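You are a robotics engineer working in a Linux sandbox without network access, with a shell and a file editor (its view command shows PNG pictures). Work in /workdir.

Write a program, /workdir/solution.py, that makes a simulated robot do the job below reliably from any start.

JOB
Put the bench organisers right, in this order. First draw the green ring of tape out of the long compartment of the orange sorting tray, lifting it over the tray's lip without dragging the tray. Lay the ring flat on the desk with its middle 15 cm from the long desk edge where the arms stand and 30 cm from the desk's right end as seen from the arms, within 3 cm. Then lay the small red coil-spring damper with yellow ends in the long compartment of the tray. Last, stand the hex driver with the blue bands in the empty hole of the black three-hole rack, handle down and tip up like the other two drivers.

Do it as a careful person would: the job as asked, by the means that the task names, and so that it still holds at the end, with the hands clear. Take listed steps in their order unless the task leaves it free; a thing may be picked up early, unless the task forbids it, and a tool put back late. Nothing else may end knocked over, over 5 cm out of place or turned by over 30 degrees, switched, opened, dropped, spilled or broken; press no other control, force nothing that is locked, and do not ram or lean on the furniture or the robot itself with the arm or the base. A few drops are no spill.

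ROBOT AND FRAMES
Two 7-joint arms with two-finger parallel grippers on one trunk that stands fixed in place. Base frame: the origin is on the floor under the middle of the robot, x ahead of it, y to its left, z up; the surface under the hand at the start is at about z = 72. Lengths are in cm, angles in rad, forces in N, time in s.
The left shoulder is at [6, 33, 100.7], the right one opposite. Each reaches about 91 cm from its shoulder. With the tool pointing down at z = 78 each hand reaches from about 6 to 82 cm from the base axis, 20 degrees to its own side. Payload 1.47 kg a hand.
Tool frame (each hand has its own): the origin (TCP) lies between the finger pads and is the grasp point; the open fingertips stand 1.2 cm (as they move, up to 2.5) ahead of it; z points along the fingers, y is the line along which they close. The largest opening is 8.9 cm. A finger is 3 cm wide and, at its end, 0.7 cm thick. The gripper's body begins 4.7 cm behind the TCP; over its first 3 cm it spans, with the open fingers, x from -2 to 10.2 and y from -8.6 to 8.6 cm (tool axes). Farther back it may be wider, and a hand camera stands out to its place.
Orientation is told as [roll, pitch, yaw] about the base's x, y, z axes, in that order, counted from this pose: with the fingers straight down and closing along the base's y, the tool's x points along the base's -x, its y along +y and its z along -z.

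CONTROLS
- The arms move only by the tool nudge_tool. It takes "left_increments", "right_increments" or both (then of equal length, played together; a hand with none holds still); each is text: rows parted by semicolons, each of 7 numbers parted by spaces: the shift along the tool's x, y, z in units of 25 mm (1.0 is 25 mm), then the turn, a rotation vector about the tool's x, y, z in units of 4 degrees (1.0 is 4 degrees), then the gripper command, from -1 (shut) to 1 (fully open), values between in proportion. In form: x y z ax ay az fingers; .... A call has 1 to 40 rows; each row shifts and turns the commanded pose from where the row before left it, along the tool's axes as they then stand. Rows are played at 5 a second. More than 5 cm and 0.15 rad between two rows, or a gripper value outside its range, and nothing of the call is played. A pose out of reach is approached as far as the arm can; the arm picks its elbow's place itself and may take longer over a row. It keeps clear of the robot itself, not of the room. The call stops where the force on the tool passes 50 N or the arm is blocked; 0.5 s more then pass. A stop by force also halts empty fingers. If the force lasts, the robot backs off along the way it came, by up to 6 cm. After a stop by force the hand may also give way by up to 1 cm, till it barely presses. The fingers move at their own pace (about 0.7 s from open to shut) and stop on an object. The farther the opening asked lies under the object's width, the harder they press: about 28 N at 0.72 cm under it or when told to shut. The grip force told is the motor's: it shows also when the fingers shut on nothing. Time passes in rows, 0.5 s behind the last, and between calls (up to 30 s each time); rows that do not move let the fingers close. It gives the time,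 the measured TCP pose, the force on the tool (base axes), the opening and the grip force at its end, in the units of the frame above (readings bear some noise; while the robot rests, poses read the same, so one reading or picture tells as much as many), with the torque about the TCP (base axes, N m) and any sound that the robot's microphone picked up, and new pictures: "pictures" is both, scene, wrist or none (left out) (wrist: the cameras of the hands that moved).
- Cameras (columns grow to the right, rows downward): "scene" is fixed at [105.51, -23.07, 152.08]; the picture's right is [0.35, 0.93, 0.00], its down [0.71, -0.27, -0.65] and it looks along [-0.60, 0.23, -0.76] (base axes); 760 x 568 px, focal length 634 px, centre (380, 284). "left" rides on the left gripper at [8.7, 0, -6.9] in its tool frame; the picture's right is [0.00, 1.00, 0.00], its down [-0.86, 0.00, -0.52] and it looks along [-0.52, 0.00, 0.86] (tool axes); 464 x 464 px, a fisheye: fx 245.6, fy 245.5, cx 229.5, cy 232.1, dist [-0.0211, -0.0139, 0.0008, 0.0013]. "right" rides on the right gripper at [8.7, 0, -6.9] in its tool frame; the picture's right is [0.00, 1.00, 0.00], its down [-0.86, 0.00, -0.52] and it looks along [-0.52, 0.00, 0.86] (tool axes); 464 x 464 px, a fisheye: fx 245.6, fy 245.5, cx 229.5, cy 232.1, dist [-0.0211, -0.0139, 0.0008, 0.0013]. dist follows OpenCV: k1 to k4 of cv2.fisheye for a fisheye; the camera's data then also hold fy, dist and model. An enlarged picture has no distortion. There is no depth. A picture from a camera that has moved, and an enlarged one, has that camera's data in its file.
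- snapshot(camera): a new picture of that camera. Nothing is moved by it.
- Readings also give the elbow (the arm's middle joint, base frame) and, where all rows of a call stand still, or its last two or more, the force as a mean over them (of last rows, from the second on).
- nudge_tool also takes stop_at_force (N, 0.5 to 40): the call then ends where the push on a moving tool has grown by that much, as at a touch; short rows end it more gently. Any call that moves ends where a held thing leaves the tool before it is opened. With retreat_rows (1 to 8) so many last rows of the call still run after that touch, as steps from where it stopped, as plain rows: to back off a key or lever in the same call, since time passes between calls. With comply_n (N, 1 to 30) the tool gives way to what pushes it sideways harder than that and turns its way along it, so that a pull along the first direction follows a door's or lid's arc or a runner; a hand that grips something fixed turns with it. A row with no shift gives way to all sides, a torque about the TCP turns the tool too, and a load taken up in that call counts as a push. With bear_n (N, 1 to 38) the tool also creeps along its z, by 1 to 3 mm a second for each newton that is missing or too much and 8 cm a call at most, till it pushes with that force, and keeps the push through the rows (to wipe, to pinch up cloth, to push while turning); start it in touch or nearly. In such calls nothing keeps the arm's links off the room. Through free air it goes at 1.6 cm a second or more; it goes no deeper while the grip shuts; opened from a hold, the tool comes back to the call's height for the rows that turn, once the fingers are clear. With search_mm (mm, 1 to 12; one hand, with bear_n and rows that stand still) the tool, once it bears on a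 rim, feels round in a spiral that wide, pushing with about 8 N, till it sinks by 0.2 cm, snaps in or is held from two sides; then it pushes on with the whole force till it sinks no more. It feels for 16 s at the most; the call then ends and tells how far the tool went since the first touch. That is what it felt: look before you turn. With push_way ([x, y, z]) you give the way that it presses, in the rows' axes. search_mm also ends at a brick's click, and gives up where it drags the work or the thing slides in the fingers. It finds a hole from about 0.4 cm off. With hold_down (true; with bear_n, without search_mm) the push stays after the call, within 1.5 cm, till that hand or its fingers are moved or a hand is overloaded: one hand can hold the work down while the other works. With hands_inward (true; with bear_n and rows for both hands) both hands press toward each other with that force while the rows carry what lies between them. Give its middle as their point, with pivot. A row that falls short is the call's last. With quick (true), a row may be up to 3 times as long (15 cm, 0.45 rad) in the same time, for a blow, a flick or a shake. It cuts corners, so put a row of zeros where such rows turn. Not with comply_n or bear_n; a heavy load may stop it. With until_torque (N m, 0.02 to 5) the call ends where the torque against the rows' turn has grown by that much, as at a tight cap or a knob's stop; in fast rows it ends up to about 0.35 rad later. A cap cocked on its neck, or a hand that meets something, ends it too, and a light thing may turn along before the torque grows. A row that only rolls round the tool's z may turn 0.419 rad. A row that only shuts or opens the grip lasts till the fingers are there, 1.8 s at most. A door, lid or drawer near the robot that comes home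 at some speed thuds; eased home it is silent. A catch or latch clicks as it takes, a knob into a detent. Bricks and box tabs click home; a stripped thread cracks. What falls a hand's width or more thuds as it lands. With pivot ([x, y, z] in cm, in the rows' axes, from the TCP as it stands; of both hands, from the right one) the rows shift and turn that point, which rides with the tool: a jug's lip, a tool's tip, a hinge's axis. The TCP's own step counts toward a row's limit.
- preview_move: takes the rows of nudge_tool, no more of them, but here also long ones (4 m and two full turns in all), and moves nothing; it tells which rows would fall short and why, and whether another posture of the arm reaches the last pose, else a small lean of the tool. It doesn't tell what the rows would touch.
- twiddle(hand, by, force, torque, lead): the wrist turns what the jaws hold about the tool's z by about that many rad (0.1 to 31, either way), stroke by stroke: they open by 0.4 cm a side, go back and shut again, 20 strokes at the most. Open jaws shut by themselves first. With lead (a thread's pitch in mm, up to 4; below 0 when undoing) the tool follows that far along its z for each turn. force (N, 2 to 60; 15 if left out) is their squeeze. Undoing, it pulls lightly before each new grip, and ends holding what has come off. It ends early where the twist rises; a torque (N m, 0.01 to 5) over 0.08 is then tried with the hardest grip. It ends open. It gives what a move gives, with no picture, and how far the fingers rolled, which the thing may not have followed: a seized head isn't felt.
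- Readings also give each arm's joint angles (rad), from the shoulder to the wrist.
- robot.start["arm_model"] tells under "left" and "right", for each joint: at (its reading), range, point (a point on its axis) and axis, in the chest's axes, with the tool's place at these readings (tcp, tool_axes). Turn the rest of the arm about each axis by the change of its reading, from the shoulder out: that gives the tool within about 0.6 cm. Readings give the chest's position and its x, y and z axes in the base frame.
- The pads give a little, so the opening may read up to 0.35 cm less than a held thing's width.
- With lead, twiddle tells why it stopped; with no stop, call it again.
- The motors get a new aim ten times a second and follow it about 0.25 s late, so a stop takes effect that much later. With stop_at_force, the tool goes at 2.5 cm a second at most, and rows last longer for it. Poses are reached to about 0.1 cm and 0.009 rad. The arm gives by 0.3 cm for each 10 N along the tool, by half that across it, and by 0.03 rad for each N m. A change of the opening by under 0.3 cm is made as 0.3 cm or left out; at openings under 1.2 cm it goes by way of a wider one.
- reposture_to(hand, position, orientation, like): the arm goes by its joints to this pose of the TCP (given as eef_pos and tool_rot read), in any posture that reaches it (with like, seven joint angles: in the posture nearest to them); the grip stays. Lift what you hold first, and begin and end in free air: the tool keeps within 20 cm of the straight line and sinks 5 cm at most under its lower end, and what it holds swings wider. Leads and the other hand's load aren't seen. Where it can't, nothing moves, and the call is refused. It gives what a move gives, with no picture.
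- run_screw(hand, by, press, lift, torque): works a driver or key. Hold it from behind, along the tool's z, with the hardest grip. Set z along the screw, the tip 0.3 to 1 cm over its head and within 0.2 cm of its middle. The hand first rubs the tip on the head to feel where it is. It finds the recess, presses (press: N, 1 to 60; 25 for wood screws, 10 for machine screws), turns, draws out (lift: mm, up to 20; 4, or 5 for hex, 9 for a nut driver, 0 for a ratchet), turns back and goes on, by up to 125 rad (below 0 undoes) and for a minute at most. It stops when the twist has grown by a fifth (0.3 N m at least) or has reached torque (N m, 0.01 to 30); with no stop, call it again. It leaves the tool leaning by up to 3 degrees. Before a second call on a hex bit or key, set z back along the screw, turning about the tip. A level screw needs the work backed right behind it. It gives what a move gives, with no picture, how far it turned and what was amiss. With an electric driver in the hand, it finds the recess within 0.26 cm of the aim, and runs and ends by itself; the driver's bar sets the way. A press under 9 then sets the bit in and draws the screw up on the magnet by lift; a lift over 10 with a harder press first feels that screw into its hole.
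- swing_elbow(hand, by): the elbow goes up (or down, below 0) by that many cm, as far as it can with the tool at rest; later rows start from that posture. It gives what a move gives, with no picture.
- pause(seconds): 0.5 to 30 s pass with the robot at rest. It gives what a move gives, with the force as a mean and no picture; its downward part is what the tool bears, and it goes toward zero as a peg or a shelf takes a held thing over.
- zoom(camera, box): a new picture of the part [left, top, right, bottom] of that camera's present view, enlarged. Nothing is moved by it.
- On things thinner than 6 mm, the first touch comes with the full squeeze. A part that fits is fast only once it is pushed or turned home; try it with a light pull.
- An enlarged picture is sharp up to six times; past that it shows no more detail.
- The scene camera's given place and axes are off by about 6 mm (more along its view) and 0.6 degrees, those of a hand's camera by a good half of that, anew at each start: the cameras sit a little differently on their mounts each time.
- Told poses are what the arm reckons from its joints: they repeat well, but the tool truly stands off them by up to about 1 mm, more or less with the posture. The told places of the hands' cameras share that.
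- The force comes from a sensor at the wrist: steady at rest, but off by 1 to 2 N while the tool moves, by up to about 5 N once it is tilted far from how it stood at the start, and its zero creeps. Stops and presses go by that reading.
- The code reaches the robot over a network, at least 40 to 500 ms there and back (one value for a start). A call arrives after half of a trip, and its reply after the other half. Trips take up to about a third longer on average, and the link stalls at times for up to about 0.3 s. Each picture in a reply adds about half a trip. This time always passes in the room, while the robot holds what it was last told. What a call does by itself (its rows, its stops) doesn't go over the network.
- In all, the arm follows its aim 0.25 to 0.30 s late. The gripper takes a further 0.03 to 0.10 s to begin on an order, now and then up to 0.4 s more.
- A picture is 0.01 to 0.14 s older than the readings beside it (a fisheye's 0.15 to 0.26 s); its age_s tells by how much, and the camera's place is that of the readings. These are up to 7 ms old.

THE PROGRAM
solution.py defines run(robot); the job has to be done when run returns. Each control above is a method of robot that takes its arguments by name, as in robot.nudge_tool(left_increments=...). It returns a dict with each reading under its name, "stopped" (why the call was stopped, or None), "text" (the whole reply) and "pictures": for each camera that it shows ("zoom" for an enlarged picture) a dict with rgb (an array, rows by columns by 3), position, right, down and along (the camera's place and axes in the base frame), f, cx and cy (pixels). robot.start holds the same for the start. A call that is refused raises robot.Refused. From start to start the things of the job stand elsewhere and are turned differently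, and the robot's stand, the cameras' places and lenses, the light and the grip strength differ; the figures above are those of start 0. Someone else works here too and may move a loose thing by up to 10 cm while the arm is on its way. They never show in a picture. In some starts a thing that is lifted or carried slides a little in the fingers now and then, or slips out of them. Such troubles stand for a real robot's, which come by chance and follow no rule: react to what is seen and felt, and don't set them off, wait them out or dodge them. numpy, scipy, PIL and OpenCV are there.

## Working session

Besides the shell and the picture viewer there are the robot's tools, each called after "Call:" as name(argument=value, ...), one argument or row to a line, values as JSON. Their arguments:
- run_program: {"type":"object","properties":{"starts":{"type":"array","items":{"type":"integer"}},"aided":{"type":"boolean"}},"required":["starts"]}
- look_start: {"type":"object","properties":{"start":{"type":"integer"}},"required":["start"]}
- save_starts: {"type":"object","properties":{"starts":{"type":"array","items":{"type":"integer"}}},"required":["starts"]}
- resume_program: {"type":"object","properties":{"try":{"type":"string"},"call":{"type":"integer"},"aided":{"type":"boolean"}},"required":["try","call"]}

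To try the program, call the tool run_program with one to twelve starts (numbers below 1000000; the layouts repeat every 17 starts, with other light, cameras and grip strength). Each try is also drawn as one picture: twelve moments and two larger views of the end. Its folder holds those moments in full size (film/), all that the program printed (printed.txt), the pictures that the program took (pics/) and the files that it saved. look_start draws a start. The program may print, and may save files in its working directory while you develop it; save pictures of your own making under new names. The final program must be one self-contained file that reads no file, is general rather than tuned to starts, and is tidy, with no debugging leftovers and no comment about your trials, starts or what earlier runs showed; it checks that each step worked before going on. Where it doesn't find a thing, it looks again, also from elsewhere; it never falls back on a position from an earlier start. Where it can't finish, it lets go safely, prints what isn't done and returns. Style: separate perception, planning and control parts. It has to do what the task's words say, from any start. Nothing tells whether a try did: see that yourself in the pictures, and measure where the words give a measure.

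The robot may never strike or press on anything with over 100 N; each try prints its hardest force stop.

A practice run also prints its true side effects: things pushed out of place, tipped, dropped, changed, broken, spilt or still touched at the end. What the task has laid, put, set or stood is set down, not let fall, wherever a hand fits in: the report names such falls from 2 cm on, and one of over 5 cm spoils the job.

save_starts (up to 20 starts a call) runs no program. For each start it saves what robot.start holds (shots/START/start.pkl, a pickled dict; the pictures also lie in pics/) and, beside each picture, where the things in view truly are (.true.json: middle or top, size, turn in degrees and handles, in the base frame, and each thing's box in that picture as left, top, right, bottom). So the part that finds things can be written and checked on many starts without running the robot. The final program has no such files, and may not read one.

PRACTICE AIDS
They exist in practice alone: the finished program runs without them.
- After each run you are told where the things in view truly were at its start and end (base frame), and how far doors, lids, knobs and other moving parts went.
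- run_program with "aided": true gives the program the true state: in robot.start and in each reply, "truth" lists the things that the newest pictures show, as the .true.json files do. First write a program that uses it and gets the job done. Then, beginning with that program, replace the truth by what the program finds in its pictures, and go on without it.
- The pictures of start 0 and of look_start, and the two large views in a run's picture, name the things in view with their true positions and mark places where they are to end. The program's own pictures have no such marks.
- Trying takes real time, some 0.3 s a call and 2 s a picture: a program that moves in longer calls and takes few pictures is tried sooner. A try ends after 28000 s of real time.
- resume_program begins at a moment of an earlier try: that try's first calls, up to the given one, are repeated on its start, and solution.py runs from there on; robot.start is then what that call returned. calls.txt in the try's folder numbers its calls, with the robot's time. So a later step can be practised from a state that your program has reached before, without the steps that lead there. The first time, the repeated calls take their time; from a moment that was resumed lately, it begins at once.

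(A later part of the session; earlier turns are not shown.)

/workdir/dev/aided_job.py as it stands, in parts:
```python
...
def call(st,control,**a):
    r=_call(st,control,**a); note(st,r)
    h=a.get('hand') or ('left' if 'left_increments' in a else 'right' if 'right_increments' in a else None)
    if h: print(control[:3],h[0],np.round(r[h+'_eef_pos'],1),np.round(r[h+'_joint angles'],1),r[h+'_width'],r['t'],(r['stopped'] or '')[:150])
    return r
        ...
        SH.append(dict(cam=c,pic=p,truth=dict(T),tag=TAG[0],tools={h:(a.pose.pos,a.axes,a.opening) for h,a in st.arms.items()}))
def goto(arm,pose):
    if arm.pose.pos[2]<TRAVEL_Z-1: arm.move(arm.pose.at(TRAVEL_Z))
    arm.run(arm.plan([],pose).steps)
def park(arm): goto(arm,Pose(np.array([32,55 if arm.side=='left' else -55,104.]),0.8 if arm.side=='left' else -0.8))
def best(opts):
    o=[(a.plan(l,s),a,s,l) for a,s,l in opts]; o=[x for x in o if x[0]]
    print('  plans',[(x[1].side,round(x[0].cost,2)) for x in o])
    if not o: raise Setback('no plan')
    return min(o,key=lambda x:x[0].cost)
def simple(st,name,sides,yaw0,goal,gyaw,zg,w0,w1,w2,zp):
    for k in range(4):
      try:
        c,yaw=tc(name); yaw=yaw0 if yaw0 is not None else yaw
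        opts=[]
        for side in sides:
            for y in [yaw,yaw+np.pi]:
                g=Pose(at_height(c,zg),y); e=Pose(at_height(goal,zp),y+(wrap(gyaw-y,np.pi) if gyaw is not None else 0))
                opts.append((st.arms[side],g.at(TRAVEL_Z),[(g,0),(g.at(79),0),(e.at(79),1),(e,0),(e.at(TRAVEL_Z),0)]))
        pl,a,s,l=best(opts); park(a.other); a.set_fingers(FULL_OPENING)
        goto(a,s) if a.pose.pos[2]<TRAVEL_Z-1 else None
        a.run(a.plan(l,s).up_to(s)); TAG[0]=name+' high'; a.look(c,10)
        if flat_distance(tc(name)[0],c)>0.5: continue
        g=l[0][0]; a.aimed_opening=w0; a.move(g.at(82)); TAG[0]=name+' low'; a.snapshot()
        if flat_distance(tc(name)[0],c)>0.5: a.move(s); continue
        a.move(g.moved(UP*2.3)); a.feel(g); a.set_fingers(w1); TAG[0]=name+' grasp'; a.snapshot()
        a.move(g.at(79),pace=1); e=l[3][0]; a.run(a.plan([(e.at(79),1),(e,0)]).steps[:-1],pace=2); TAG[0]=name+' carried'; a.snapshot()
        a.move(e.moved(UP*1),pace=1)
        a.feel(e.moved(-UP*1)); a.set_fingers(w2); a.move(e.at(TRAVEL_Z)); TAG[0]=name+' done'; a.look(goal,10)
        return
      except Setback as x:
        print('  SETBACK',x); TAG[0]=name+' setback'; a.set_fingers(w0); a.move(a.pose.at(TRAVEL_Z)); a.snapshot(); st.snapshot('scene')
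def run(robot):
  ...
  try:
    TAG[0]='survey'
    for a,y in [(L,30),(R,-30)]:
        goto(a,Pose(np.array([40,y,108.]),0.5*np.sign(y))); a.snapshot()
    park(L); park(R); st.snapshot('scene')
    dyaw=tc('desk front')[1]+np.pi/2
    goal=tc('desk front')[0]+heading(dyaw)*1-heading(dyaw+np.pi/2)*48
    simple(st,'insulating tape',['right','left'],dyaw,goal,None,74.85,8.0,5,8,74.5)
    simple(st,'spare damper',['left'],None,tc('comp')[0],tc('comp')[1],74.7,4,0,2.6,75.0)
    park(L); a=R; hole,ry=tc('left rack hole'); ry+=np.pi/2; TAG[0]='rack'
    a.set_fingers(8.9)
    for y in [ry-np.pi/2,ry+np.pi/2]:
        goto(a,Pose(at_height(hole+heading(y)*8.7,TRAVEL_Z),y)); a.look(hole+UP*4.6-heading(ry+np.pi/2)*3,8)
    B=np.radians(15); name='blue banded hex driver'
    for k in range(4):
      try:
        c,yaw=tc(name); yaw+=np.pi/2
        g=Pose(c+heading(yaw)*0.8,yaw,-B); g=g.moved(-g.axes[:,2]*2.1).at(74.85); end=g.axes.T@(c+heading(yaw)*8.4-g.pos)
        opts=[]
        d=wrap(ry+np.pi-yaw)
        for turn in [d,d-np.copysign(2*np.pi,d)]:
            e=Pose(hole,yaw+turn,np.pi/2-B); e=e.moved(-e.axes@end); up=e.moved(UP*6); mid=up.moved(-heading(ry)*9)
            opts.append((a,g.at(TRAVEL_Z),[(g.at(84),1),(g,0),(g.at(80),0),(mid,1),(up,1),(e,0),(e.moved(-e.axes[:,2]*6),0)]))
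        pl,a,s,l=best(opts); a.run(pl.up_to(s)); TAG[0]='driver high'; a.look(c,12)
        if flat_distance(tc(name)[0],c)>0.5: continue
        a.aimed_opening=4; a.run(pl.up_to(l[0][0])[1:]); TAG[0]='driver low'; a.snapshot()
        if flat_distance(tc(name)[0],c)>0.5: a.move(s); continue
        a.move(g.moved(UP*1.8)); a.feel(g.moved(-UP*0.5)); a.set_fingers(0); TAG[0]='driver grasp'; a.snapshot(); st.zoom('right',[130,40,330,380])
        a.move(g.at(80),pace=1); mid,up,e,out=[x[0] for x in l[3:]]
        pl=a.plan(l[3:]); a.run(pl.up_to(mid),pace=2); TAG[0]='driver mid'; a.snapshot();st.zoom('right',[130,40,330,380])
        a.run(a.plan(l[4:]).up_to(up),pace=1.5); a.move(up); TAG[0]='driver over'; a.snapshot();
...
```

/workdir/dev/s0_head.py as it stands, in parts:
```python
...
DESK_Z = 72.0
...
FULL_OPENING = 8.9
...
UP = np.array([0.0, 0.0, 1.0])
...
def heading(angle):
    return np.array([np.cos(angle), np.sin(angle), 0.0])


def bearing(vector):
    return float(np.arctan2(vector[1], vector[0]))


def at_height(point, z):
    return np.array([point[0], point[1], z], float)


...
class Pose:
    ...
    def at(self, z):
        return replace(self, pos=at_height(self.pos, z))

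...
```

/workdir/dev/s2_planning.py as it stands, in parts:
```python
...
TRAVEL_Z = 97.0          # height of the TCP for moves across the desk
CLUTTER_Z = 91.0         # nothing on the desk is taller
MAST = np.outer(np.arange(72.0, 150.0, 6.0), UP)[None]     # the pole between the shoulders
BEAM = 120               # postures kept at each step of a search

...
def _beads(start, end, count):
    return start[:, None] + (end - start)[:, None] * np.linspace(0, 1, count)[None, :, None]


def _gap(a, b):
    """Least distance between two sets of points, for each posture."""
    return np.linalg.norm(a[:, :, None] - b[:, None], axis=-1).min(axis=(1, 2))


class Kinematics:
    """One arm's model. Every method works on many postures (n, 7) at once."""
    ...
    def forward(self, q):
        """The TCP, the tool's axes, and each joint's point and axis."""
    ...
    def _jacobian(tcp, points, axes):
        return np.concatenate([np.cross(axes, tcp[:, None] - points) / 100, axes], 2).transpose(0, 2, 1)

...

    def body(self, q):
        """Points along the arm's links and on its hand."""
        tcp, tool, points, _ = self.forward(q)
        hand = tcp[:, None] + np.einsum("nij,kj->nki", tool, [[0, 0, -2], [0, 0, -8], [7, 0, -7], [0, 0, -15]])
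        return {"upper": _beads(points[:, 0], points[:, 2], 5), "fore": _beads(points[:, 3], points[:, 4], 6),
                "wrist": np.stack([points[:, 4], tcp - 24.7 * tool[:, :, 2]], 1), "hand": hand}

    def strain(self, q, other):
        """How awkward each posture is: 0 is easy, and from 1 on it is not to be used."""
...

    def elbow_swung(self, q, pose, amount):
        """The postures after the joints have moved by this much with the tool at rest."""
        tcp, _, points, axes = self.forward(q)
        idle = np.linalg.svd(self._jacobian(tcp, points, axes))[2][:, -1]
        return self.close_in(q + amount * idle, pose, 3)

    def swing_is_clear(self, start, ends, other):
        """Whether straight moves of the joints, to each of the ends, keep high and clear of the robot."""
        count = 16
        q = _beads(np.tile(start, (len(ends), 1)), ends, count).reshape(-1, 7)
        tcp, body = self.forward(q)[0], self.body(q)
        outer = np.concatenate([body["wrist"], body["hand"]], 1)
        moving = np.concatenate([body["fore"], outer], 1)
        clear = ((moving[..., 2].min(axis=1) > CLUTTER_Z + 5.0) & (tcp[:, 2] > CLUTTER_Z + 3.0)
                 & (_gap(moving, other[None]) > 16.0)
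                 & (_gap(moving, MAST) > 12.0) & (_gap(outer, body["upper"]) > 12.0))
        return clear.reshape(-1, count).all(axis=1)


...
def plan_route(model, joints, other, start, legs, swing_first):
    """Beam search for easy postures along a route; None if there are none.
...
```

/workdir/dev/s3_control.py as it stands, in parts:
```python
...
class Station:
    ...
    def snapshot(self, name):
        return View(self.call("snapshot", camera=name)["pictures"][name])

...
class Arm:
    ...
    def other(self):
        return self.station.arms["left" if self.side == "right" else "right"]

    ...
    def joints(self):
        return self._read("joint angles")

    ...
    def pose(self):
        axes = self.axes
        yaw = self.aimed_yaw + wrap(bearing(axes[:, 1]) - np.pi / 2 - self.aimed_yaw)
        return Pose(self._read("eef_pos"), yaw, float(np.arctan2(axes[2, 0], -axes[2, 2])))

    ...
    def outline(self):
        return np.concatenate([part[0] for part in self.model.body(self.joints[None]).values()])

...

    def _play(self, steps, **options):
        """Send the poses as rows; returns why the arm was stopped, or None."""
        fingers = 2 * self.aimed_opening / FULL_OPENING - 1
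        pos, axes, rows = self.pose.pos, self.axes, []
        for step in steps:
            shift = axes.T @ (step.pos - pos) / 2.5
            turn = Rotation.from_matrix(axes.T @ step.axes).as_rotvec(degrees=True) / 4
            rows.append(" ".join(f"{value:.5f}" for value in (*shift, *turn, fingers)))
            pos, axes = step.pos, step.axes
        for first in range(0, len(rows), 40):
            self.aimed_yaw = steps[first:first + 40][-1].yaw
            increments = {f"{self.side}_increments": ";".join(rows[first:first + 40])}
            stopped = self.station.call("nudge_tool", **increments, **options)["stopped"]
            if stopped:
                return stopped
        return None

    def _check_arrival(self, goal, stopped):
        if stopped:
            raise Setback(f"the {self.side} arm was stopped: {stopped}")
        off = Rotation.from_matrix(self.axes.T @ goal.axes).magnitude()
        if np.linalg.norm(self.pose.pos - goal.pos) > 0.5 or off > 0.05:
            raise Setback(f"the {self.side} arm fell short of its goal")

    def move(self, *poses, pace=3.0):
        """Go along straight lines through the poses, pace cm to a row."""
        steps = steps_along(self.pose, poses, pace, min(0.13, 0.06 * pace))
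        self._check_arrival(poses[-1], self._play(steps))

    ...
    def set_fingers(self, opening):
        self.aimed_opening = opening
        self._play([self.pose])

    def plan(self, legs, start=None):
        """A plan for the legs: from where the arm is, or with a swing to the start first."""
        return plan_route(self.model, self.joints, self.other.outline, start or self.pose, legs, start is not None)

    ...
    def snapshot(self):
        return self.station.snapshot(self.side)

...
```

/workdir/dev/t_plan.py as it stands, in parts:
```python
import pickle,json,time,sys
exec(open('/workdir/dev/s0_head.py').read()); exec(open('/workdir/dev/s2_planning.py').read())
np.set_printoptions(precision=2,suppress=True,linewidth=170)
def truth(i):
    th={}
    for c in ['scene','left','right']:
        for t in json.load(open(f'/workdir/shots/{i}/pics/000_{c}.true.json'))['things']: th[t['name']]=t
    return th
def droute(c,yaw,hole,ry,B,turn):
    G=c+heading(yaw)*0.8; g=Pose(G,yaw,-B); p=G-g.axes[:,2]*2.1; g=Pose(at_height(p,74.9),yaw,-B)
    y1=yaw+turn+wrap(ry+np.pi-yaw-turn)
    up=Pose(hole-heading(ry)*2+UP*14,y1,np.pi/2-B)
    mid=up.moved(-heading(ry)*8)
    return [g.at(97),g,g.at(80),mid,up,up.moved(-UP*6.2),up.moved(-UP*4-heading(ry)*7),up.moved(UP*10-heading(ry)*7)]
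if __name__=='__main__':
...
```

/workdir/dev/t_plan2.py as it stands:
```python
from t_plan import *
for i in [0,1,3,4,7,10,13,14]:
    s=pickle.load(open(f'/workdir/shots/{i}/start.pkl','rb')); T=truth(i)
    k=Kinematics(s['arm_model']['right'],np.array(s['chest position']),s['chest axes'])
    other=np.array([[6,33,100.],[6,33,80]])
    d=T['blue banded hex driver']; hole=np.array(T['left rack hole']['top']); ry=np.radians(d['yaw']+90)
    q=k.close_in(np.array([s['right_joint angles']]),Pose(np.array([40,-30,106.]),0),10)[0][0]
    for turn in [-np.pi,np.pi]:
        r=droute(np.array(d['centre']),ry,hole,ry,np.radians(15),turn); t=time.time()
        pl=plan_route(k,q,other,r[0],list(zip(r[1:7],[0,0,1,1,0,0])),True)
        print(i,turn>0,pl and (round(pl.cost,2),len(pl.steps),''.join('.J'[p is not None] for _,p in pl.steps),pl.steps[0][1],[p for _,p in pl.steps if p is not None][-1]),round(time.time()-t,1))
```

Call:
run_program(
  starts=[0],
)

```text
start 0: the program ran to its end; ended at 1453 s after 774 calls; force stops 0; side effects: none; picture: runs/005_start0/film.png
truly, at the start (base frame, cm): insulating tape middle [43.7, 5.0, 73.3], turned -90.0 degrees; desk front top [37.0, 33.0, 72.0], turned -90.0 degrees; spare damper middle [49.5, 36.5, 72.7], turned -115.0 degrees; sorting tray top [43.7, 5.0, 72.4], turned -90.0 degrees; blue banded hex driver middle [35.4, -27.0, 72.8], turned -90.0 degrees; left rack hole top [68.0, -33.8, 72.4], turned -90.0 degrees; charger mode dial middle [69.2, 16.4, 77.0], turned to 35.0 degrees (shut -35.0, open 35.0); charger start button middle [69.2, 13.1, 76.2], slid to -0.0 (shut 0.0, open 0.2); balance board middle [63.5, 22.5, 72.8], turned -90.0 degrees; battery charger middle [72.0,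 18.0, 74.6], turned -90.0 degrees; wheel nut middle [58.4, 27.6, 72.7], turned -30.0 degrees; wheel nut middle [56.6, 27.6, 72.7], turned -70.0 degrees; balance board lead middle [66.4, 26.3, 72.4]; parts dish middle [57.5, 28.4, 72.8], turned -90.0 degrees; cell checker middle [58.0, 6.0, 73.2], turned -98.0 degrees; wheel nut middle [58.4, 29.3, 72.7], turned -50.0 degrees
truly, at the end (base frame, cm): insulating tape middle [43.7, 5.0, 73.3], turned -90.0 degrees; desk front top [37.0, 33.0, 72.0], turned -90.0 degrees; spare damper middle [49.5, 36.5, 72.7], turned -115.0 degrees; sorting tray top [43.7, 5.0, 72.4], turned -90.0 degrees; blue banded hex driver middle [35.4, -27.0, 72.8], turned -90.0 degrees; left rack hole top [68.0, -33.8, 72.4], turned -90.0 degrees; large sealing ring middle [58.6, 61.3, 72.9], turned -90.0 degrees; small sealing ring middle [60.9, 61.5, 73.0], turned -89.0 degrees; socket spanner middle [62.1, 64.7, 73.2], turned -125.0 degrees; motor mount middle [60.0, 68.1, 73.2], turned -110.0 degrees; bag zip strip middle [66.1, 53.5, 72.5], turned -90.0 degrees; foam tape pad middle [60.5, 72.9, 73.2], turned -118.0 degrees; silver banded hex driver middle [68.0, -40.2, 80.8], turned -90.0 degrees; pinion gear middle [66.5, 65.0, 73.2], turned -90.0 degrees; red banded hex driver middle [68.0, -37.0, 80.8], turned -90.0 degrees; spares bag film middle [66.0, 71.2, 73.8], its own corners [[55.2, 88.5, 73.0], [55.2, 53.9, 72.5], [76.9, 53.9, 72.5], [76.9, 88.5, 73.0]], 93% lying open
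truly, parts that move: charger mode dial turns from -35 (shut) to 35 (open) degrees: 35 at the start, 35 to 35 on the way, 35 at the end; charger start button slides from 0 (shut) to 2 (open) mm: -0 at the start, -0 to -0 on the way, -0 at the end; radio steering wheel turns from 0 (shut) to 40 (open) degrees: -0 at the start, -0 to -0 on the way, -0 at the end; kitchen scale tare button slides from 0 (shut) to 2 (open) mm: -0 at the start, -0 to -0 on the way, -0 at the end
```

```bash
cd /workdir; d=$(ls -d runs/*start0 | tail -1); sort $d/printed.txt | uniq -c | head; cat > dev/t_col.py <<'E'
from t_plan import *
import collections
out=pickle.load(open(sys.argv[1]+'/out.pkl','rb'))
s=pickle.load(open('/workdir/shots/0/start.pkl','rb'))
K={h:Kinematics(s['arm_model'][h],np.array(s['chest position']),s['chest axes']) for h in ['left','right']}
print(collections.Counter(o[3][:90] for o in out))
dev=np.array([np.abs(o[1]-o[4]).max() for o in out if o[3]=='ok']); print(np.sort(dev).round(2))
E
cd dev; python3 t_col.py ../$d
```

```text
Counter({'ok': 129, 'reposture_to was refused: it found no way there; nothing moved': 11})
[0.   0.   0.   0.   0.   0.   0.   0.   0.   0.01 0.01 0.01 0.01 0.01 0.01 0.01 0.01 0.01 0.01 0.01 0.01 0.01 0.01 0.01 0.01 0.01 0.01 0.01 0.01 0.01 0.01 0.01 0.01
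 0.01 0.01 0.01 0.01 0.01 0.01 0.01 0.01 0.01 0.01 0.02 0.02 0.02 0.02 0.02 0.02 0.02 0.02 0.02 0.02 0.02 0.02 0.02 0.03 0.03 0.03 0.03 0.03 0.03 0.03 0.03 0.03 0.03
 0.03 0.03 0.03 0.03 0.03 0.03 0.03 0.04 0.04 0.04 0.04 0.04 0.04 0.04 0.04 0.04 0.04 0.04 0.04 0.04 0.05 0.05 0.05 0.05 0.05 0.05 0.05 0.05 0.05 0.05 0.06 0.06 0.06
 0.06 0.06 0.06 0.06 0.06 0.06 0.06 0.06 0.06 0.07 0.07 0.07 0.07 0.07 0.07 0.07 0.07 0.08 0.08 0.08 0.09 0.09 0.09 0.1  0.1  0.1  0.1  0.11 0.12 0.2 ]
```

```bash
cd /workdir/dev; cat >> t_col.py <<'E'
F=[]
for h,q,w,res,_ in out:
    k=K[h]; tcp,tool,P,A=k.forward(q[None]); B=k.body(q[None])
    hand=tcp[:,None]+np.einsum('nij,kj->nki',tool,[[0,0,-2],[0,5.5,-6],[0,-5.5,-6],[8,0,-8],[-3.5,0,-10],[0,0,-15],[0,0,-20]])
    col=k.shoulder-np.outer([0,6,12,18,24],UP)[None]
    sh=np.stack([P[:,0]+5*A[:,1],P[:,0]-5*A[:,1]],1)
    up=_beads(P[:,0],P[:,2],9)
    F.append([res!='ok',_gap(hand,col)[0],_gap(hand,sh[:,:1])[0],_gap(hand,sh[:,1:])[0],_gap(hand,up)[0],_gap(B['wrist'],up)[0],_gap(B['wrist'],sh)[0],_gap(hand,B['fore'])[0],k.strain(q[None],np.array([[0,0,0.]]))[0],q[3],q[5],w,h=='left'])
F=np.array(F); print('ref col sh+ sh- hand-up wr-up wr-sh hand-fore strain q4 q6'); print(F[F[:,0]>0].round(1)); ok=F[F[:,0]==0]
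for p in [0,3,10,25]: print(p,np.percentile(ok,p,axis=0).round(1))
print(np.sort(ok[:,8]).round(1))
E
python3 t_col.py ../runs/005_start0 | tail -22
```

```text
Counter({'ok': 129, 'reposture_to was refused: it found no way there; nothing moved': 11})
[0.   0.   0.   0.   0.   0.   0.   0.   0.   0.01 0.01 0.01 0.01 0.01 0.01 0.01 0.01 0.01 0.01 0.01 0.01 0.01 0.01 0.01 0.01 0.01 0.01 0.01 0.01 0.01 0.01 0.01 0.01
 0.01 0.01 0.01 0.01 0.01 0.01 0.01 0.01 0.01 0.01 0.02 0.02 0.02 0.02 0.02 0.02 0.02 0.02 0.02 0.02 0.02 0.02 0.02 0.03 0.03 0.03 0.03 0.03 0.03 0.03 0.03 0.03 0.03
 0.03 0.03 0.03 0.03 0.03 0.03 0.03 0.04 0.04 0.04 0.04 0.04 0.04 0.04 0.04 0.04 0.04 0.04 0.04 0.04 0.05 0.05 0.05 0.05 0.05 0.05 0.05 0.05 0.05 0.05 0.06 0.06 0.06
 0.06 0.06 0.06 0.06 0.06 0.06 0.06 0.06 0.06 0.07 0.07 0.07 0.07 0.07 0.07 0.07 0.07 0.08 0.08 0.08 0.09 0.09 0.09 0.1  0.1  0.1  0.1  0.11 0.12 0.2 ]Traceback (most recent call last):
  File "/workdir/dev/t_col.py", line 14, in <module>
    up=_beads(P[:,0],P[:,2],9)
       ^^^^^^
NameError: name '_beads' is not defined
```

```bash
cd /workdir/dev; sed -i 's/^import collections/import collections\nfrom t_plan import _beads,_gap/; s/; print(np.sort(dev).round(2))//' t_col.py; python3 t_col.py ../runs/005_start0 | tail -22
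```

```text
Counter({'ok': 129, 'reposture_to was refused: it found no way there; nothing moved': 11})
ref col sh+ sh- hand-up wr-up wr-sh hand-fore strain q4 q6
[[ 1.  11.1 17.8  9.8 13.5 17.6 14.5  7.3  0.5  2.9 -1.   4.   1. ]
 [ 1.  13.5 18.4  8.7 13.4 25.5 25.   4.8  0.7  2.6 -1.4  4.   1. ]
 [ 1.  12.6 17.5  7.6 12.6 21.9 20.2  6.8  0.7  2.7 -1.1  4.   1. ]
 [ 1.  14.1 18.3 10.5 14.1 17.2 14.2  8.9  0.9  3.   1.7  4.   1. ]
 [ 1.  15.6 20.4 10.9 15.6 25.5 22.9  8.9  0.6  2.7  2.   8.9  1. ]
 [ 1.  15.9 20.8 11.2 15.9 25.1 22.3  8.9  0.3  2.8  1.9  8.9  1. ]
 [ 1.   9.2 12.8  7.3  9.2 21.7 20.6  8.9  1.5  2.9  2.   8.9  1. ]
 [ 1.  11.1 11.9 20.2 16.5 17.4 13.3  8.9  0.5  2.8 -0.8  8.9  0. ]
 [ 1.   8.2 16.5 10.2 12.8 11.6  9.   8.9  1.6  3.1 -0.4  4.   0. ]
 [ 1.   8.5 13.2  4.5  8.5 23.7 22.8  5.3  1.6  2.6 -1.3  8.9  0. ]
 [ 1.  15.9 21.9 16.8 19.7 16.2 12.1  8.9  1.   3.1  1.3  4.   0. ]]
0 [ 0.   9.4  8.9  9.  11.  14.  11.7  6.   0.   2.2 -1.2  4.   0. ]
3 [ 0.  12.5 11.  11.  13.3 16.6 13.   6.4  0.   2.3 -1.1  4.   0. ]
10 [ 0.  13.4 13.5 13.5 15.1 18.3 14.4  7.3  0.   2.4 -1.   4.   0. ]
25 [ 0.  15.9 17.1 15.7 18.3 20.4 17.4  8.9  0.2  2.6 -0.7  4.   0. ]
[0.  0.  0.  0.  0.  0.  0.  0.  0.  0.  0.  0.  0.  0.  0.  0.  0.1 0.1 0.1 0.1 0.1 0.1 0.1 0.1 0.1 0.1 0.1 0.1 0.2 0.2 0.2 0.2 0.2 0.2 0.2 0.2 0.2 0.2 0.2 0.2 0.2 0.3
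 0.3 0.3 0.3 0.3 0.3 0.3 0.3 0.3 0.3 0.3 0.3 0.3 0.3 0.3 0.4 0.4 0.4 0.4 0.4 0.4 0.4 0.4 0.4 0.4 0.4 0.5 0.5 0.5 0.5 0.5 0.5 0.5 0.5 0.5 0.5 0.5 0.6 0.6 0.6 0.6 0.6 0.6
 0.6 0.6 0.6 0.6 0.6 0.7 0.7 0.7 0.7 0.7 0.7 0.7 0.7 0.7 0.7 0.7 0.7 0.7 0.7 0.7 0.7 0.8 0.8 0.8 0.8 0.8 0.8 0.9 0.9 0.9 0.9 0.9 0.9 0.9 0.9 1.  1.  1.  1.  1.  1.  1.
 1.  1.  1.3]
```

```bash
cd /workdir; python3 - <<'E'
s=open('dev/s2_planning.py').read()
a=s.index("    def body(self, q):"); b=s.index("    def elbow_swung")
s=s[:a]+'''    def _body(self, tcp, tool, points, axes):
        """Points on the shoulder with its column and the upper arm, on the forearm, and on the wrist and hand."""
        column = points[:, :1] - np.outer([6, 12, 18, 24], UP)
        shoulder = _beads(points[:, 0] - 5 * axes[:, 1], points[:, 0] + 5 * axes[:, 1], 2)
        inner = np.concatenate([column, shoulder, _beads(points[:, 0], points[:, 2], 6)], 1)
        hand = tcp[:, None] + np.einsum("nij,kj->nki", tool, HAND_POINTS)
        return inner, _beads(points[:, 3], points[:, 4], 6), np.concatenate([points[:, 4:5], hand], 1)

    def outline(self, joints):
        return np.concatenate(self._body(*self.forward(joints[None])), 1)

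    def strain(self, q, other):
        """How awkward each posture is: 0 is easy, and from 1 on it is not to be used."""
        tcp, tool, points, axes = self.forward(q)
        inner, forearm, outer = self._body(tcp, tool, points, axes)
        moving = np.concatenate([forearm, outer], 1)
        room = np.minimum(q - self.low, self.high - q)
        ease = np.linalg.svd(self._jacobian(tcp, points, axes), compute_uv=False)[:, -1]
        margins = [(np.delete(room, 3, axis=1).min(axis=1), 0.1, 0.7),      # value, least, easy
                   (room[:, 3], 0.1, 0.35),
                   (ease, 0.025, 0.08),
                   (points[:, 3, 2] - DESK_Z, 24.0, 36.0),
                   (points[:, 4, 2] - DESK_Z, 8.0, 14.0),
                   (_gap(outer, inner), 12.5, 17.0),
                   (_gap(moving, MAST), 11.0, 16.0),
                   (_gap(moving, other), 16.0, 24.0)]
        return np.max([np.clip((easy - value) / (easy - least), 0, None) for value, least, easy in margins], axis=0)

'''+s[b:]
a=s.index("        tcp, body = self.forward(q)[0]"); b=s.index("        return clear.reshape")
s=s[:a]+'''        inner, forearm, outer = self._body(*self.forward(q))
        moving = np.concatenate([forearm, outer], 1)
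        clear = ((moving[..., 2].min(axis=1) > CLUTTER_Z + 6.0) & (_gap(outer, inner) > 12.5)
                 & (_gap(moving, other) > 16.0) & (_gap(moving, MAST) > 12.0))
'''+s[b:]
s=s.replace("BEAM = 120 ","HAND_POINTS = np.array([[0, 0, -2], [0, 5.5, -6], [0, -5.5, -6], [8, 0, -8], [-3.5, 0, -10], [0, 0, -16], [0, 0, -24]])\nBEAM = 120 ")
s+='''def high_above(model, pose):
    """The pose at travel height, pushed outward where that would be too near the shoulder."""
    way = pose.pos - model.shoulder
    reach = max(33.0, float(np.hypot(way[0], way[1])))
    return replace(pose, pos=at_height(model.shoulder + reach * heading(bearing(way)), TRAVEL_Z))


'''
open('dev/s2_planning.py','w').write(s)
s=open('dev/s3_control.py').read()
s=s.replace("np.concatenate([part[0] for part in self.model.body(self.joints[None]).values()])","self.model.outline(self.joints)")
a=s.index("    def _play(self"); b=s.index("    def _check_arrival")
s=s[:a]+'''    def _send(self, rows, **options):
        """Play rows of (shift, turn) in the tool's axes; returns why the arm was stopped, or None."""
        fingers = 2 * self.aimed_opening / FULL_OPENING - 1
        text = ";".join(" ".join(f"{value:.5f}" for value in (*(shift / 2.5), *(np.degrees(turn) / 4), fingers))
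                        for shift, turn in rows)
        return self.station.call("nudge_tool", **{f"{self.side}_increments": text}, **options)["stopped"]

    def _play(self, steps, **options):
        pos, axes, rows = self.pose.pos, self.axes, []
        for step in steps:
            rows.append((axes.T @ (step.pos - pos), Rotation.from_matrix(axes.T @ step.axes).as_rotvec()))
            pos, axes = step.pos, step.axes
        for first in range(0, len(rows), 40):
            self.aimed_yaw = steps[first:first + 40][-1].yaw
            stopped = self._send(rows[first:first + 40], **options)
            if stopped:
                return stopped
        return None

'''+s[b:]
s=s.replace('''        self._play([self.pose])
''','''        self._send([(np.zeros(3), np.zeros(3))])

    def shift(self, way, pace=2.0):
        """Move by a vector from wherever the tool is, without turning it; returns why it was stopped."""
        count = int(np.clip(np.ceil(np.linalg.norm(way) / pace), 1, 40))
        return self._send([(self.axes.T @ way / count, np.zeros(3))] * count)
''')
open('dev/s3_control.py','w').write(s)
s=open('dev/aided_job.py').read()
s=s.replace("if arm.pose.pos[2]<TRAVEL_Z-1: arm.move(arm.pose.at(TRAVEL_Z))","rise(arm)")
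s=s.replace("def goto(","def rise(arm):\n    if arm.pose.pos[2]<84: arm.shift(UP*(84-arm.pose.pos[2]))\n    if arm.pose.pos[2]<TRAVEL_Z-1: arm.shift(high_above(arm.model,arm.pose).pos-arm.pose.pos,3)\ndef goto(")
s=s.replace("opts.append((st.arms[side],g.at(TRAVEL_Z),[(g,0),(g.at(79),0),(e.at(79),1),(e,0),(e.at(TRAVEL_Z),0)]))","opts.append((st.arms[side],high_above(st.arms[side].model,g),[(g.at(82),0),(g,0),(g.at(79),0),(e.at(79),1),(e,0),(e.at(84),0)]))")
s=s.replace("        goto(a,s) if a.pose.pos[2]<TRAVEL_Z-1 else None\n","").replace("g=l[0][0]; a.aimed","g=l[1][0]; a.aimed").replace("e=l[3][0]; a.run","e=l[4][0]; a.run")
s=s.replace("a.move(e.at(TRAVEL_Z)); TAG","rise(a); TAG").replace("a.move(a.pose.at(TRAVEL_Z)); a.snapshot()","rise(a); a.snapshot()")
s=s.replace("opts.append((a,g.at(TRAVEL_Z),","opts.append((a,high_above(a.model,g),").replace("['left'],None","['left','right'],None")
s=s.replace("pl,a,s,l=best(opts); park(a.other)","pl,a,s,l=best(opts)\n        if abs(a.other.pose.pos[1])<54: park(a.other)\n        pass")
s=s.replace("        pass; a.set_fingers(FULL_OPENING)","        a.aimed_opening=FULL_OPENING")
s=s.replace("o=[(a.plan(l,s),a,s,l) for a,s,l in opts]","o=[(plan_route(a.model,a.joints,a.other.outline[:,:6],s,l,True),a,s,l) for a,s,l in opts]")
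s=s.replace("park(L); a=R;","park(L) if L.pose.pos[1]<54 else 0; a=R;").replace("    park(L) if","    rise(R); park(L) if")
open('dev/aided_job.py','w').write(s)
s=open('dev/t_plan.py').read()
s=s.replace("return [g.at(97),g,","return [high_above(KK[0],g),g.at(84),g,").replace("def truth","KK=[0]\ndef truth")
open('dev/t_plan.py','w').write(s)
s=open('dev/t_plan2.py').read()
s=s.replace("other=np.array([[6,33,100.],[6,33,80]])","other=np.array([[[6,33,100.],[6,33,80]]]); KK[0]=k").replace("r[1:7],[0,0,1,1,0,0]","r[1:8],[1,0,0,1,1,0,0]")
open('dev/t_plan2.py','w').write(s)
E
cat dev/s0_head.py dev/s1a_camera.py dev/s2_planning.py dev/s3_control.py dev/aided_job.py > solution.py; cd dev; python3 t_plan2.py | cut -c1-120
```

```text
0 False (0.73, 29, 'J.................J..........', array([ 1.3 , -1.1 , -0.81,  2.63, -0.92,  1.32, -2.17]), array([ 1.
0 True (2.01, 29, 'J..J...............JJ.J......', array([-0.87, -1.16,  0.86,  2.64,  0.9 ,  1.28,  2.62]), array([-2.1
1 False (1.41, 29, 'J.......................J....', array([ 1.49, -1.08, -0.81,  2.62, -0.94,  1.36, -1.99]), array([ 2.
1 True (1.27, 29, 'J.JJ......JJJJJJJ....JJJ.....', array([-1.29,  0.5 ,  2.11,  2.26,  2.43, -1.08,  1.17]), array([ 1.1
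3 False (1.2, 29, 'JJ.........J.........JJJ.....', array([-0.86, -0.48,  1.11,  2.18, -2.7 , -0.96,  0.04]), array([-1.8
3 True (1.15, 29, 'J.J.......JJJJJJ.J....JJ.....', array([-1.06,  0.47,  2.03,  2.22,  2.42, -1.1 ,  1.31]), array([ 1.2
4 False (2.08, 29, 'J..........J.........JJJJ....', array([-1.1 , -0.72,  1.07,  2.25, -2.41, -1.1 , -0.36]), array([-1.
4 True None 0.3
7 False (1.22, 29, 'J..........J.........JJJ.....', array([-0.86, -0.61,  1.1 ,  2.21, -2.57, -1.03, -0.02]), array([-1.
7 True (1.3, 29, 'J.JJ......JJJJJJJ...JJJJ.....', array([-0.96,  0.49,  2.05,  2.24,  2.39, -1.13,  1.44]), array([ 1.4 
10 False None 0.2
10 True (2.77, 30, 'J.JJJ....J.JJJ........JJJJ....', array([ 1.6 , -0.67, -1.04,  2.29,  2.33, -1.13,  0.94]), array([ 1
13 False None 0.3
13 True (3.06, 30, 'JJJJJ......JJJJJJ..JJJJJJ.....', array([-1.8 ,  0.3 ,  2.32,  2.22,  2.7 , -0.94,  0.74]), array([ 1
14 False (0.44, 29, 'J.J.....JJJ.J................', array([-0.11,  0.02,  0.95,  2.03, -0.31,  1.13, -1.37]), array([-0
14 True None 0.2
```

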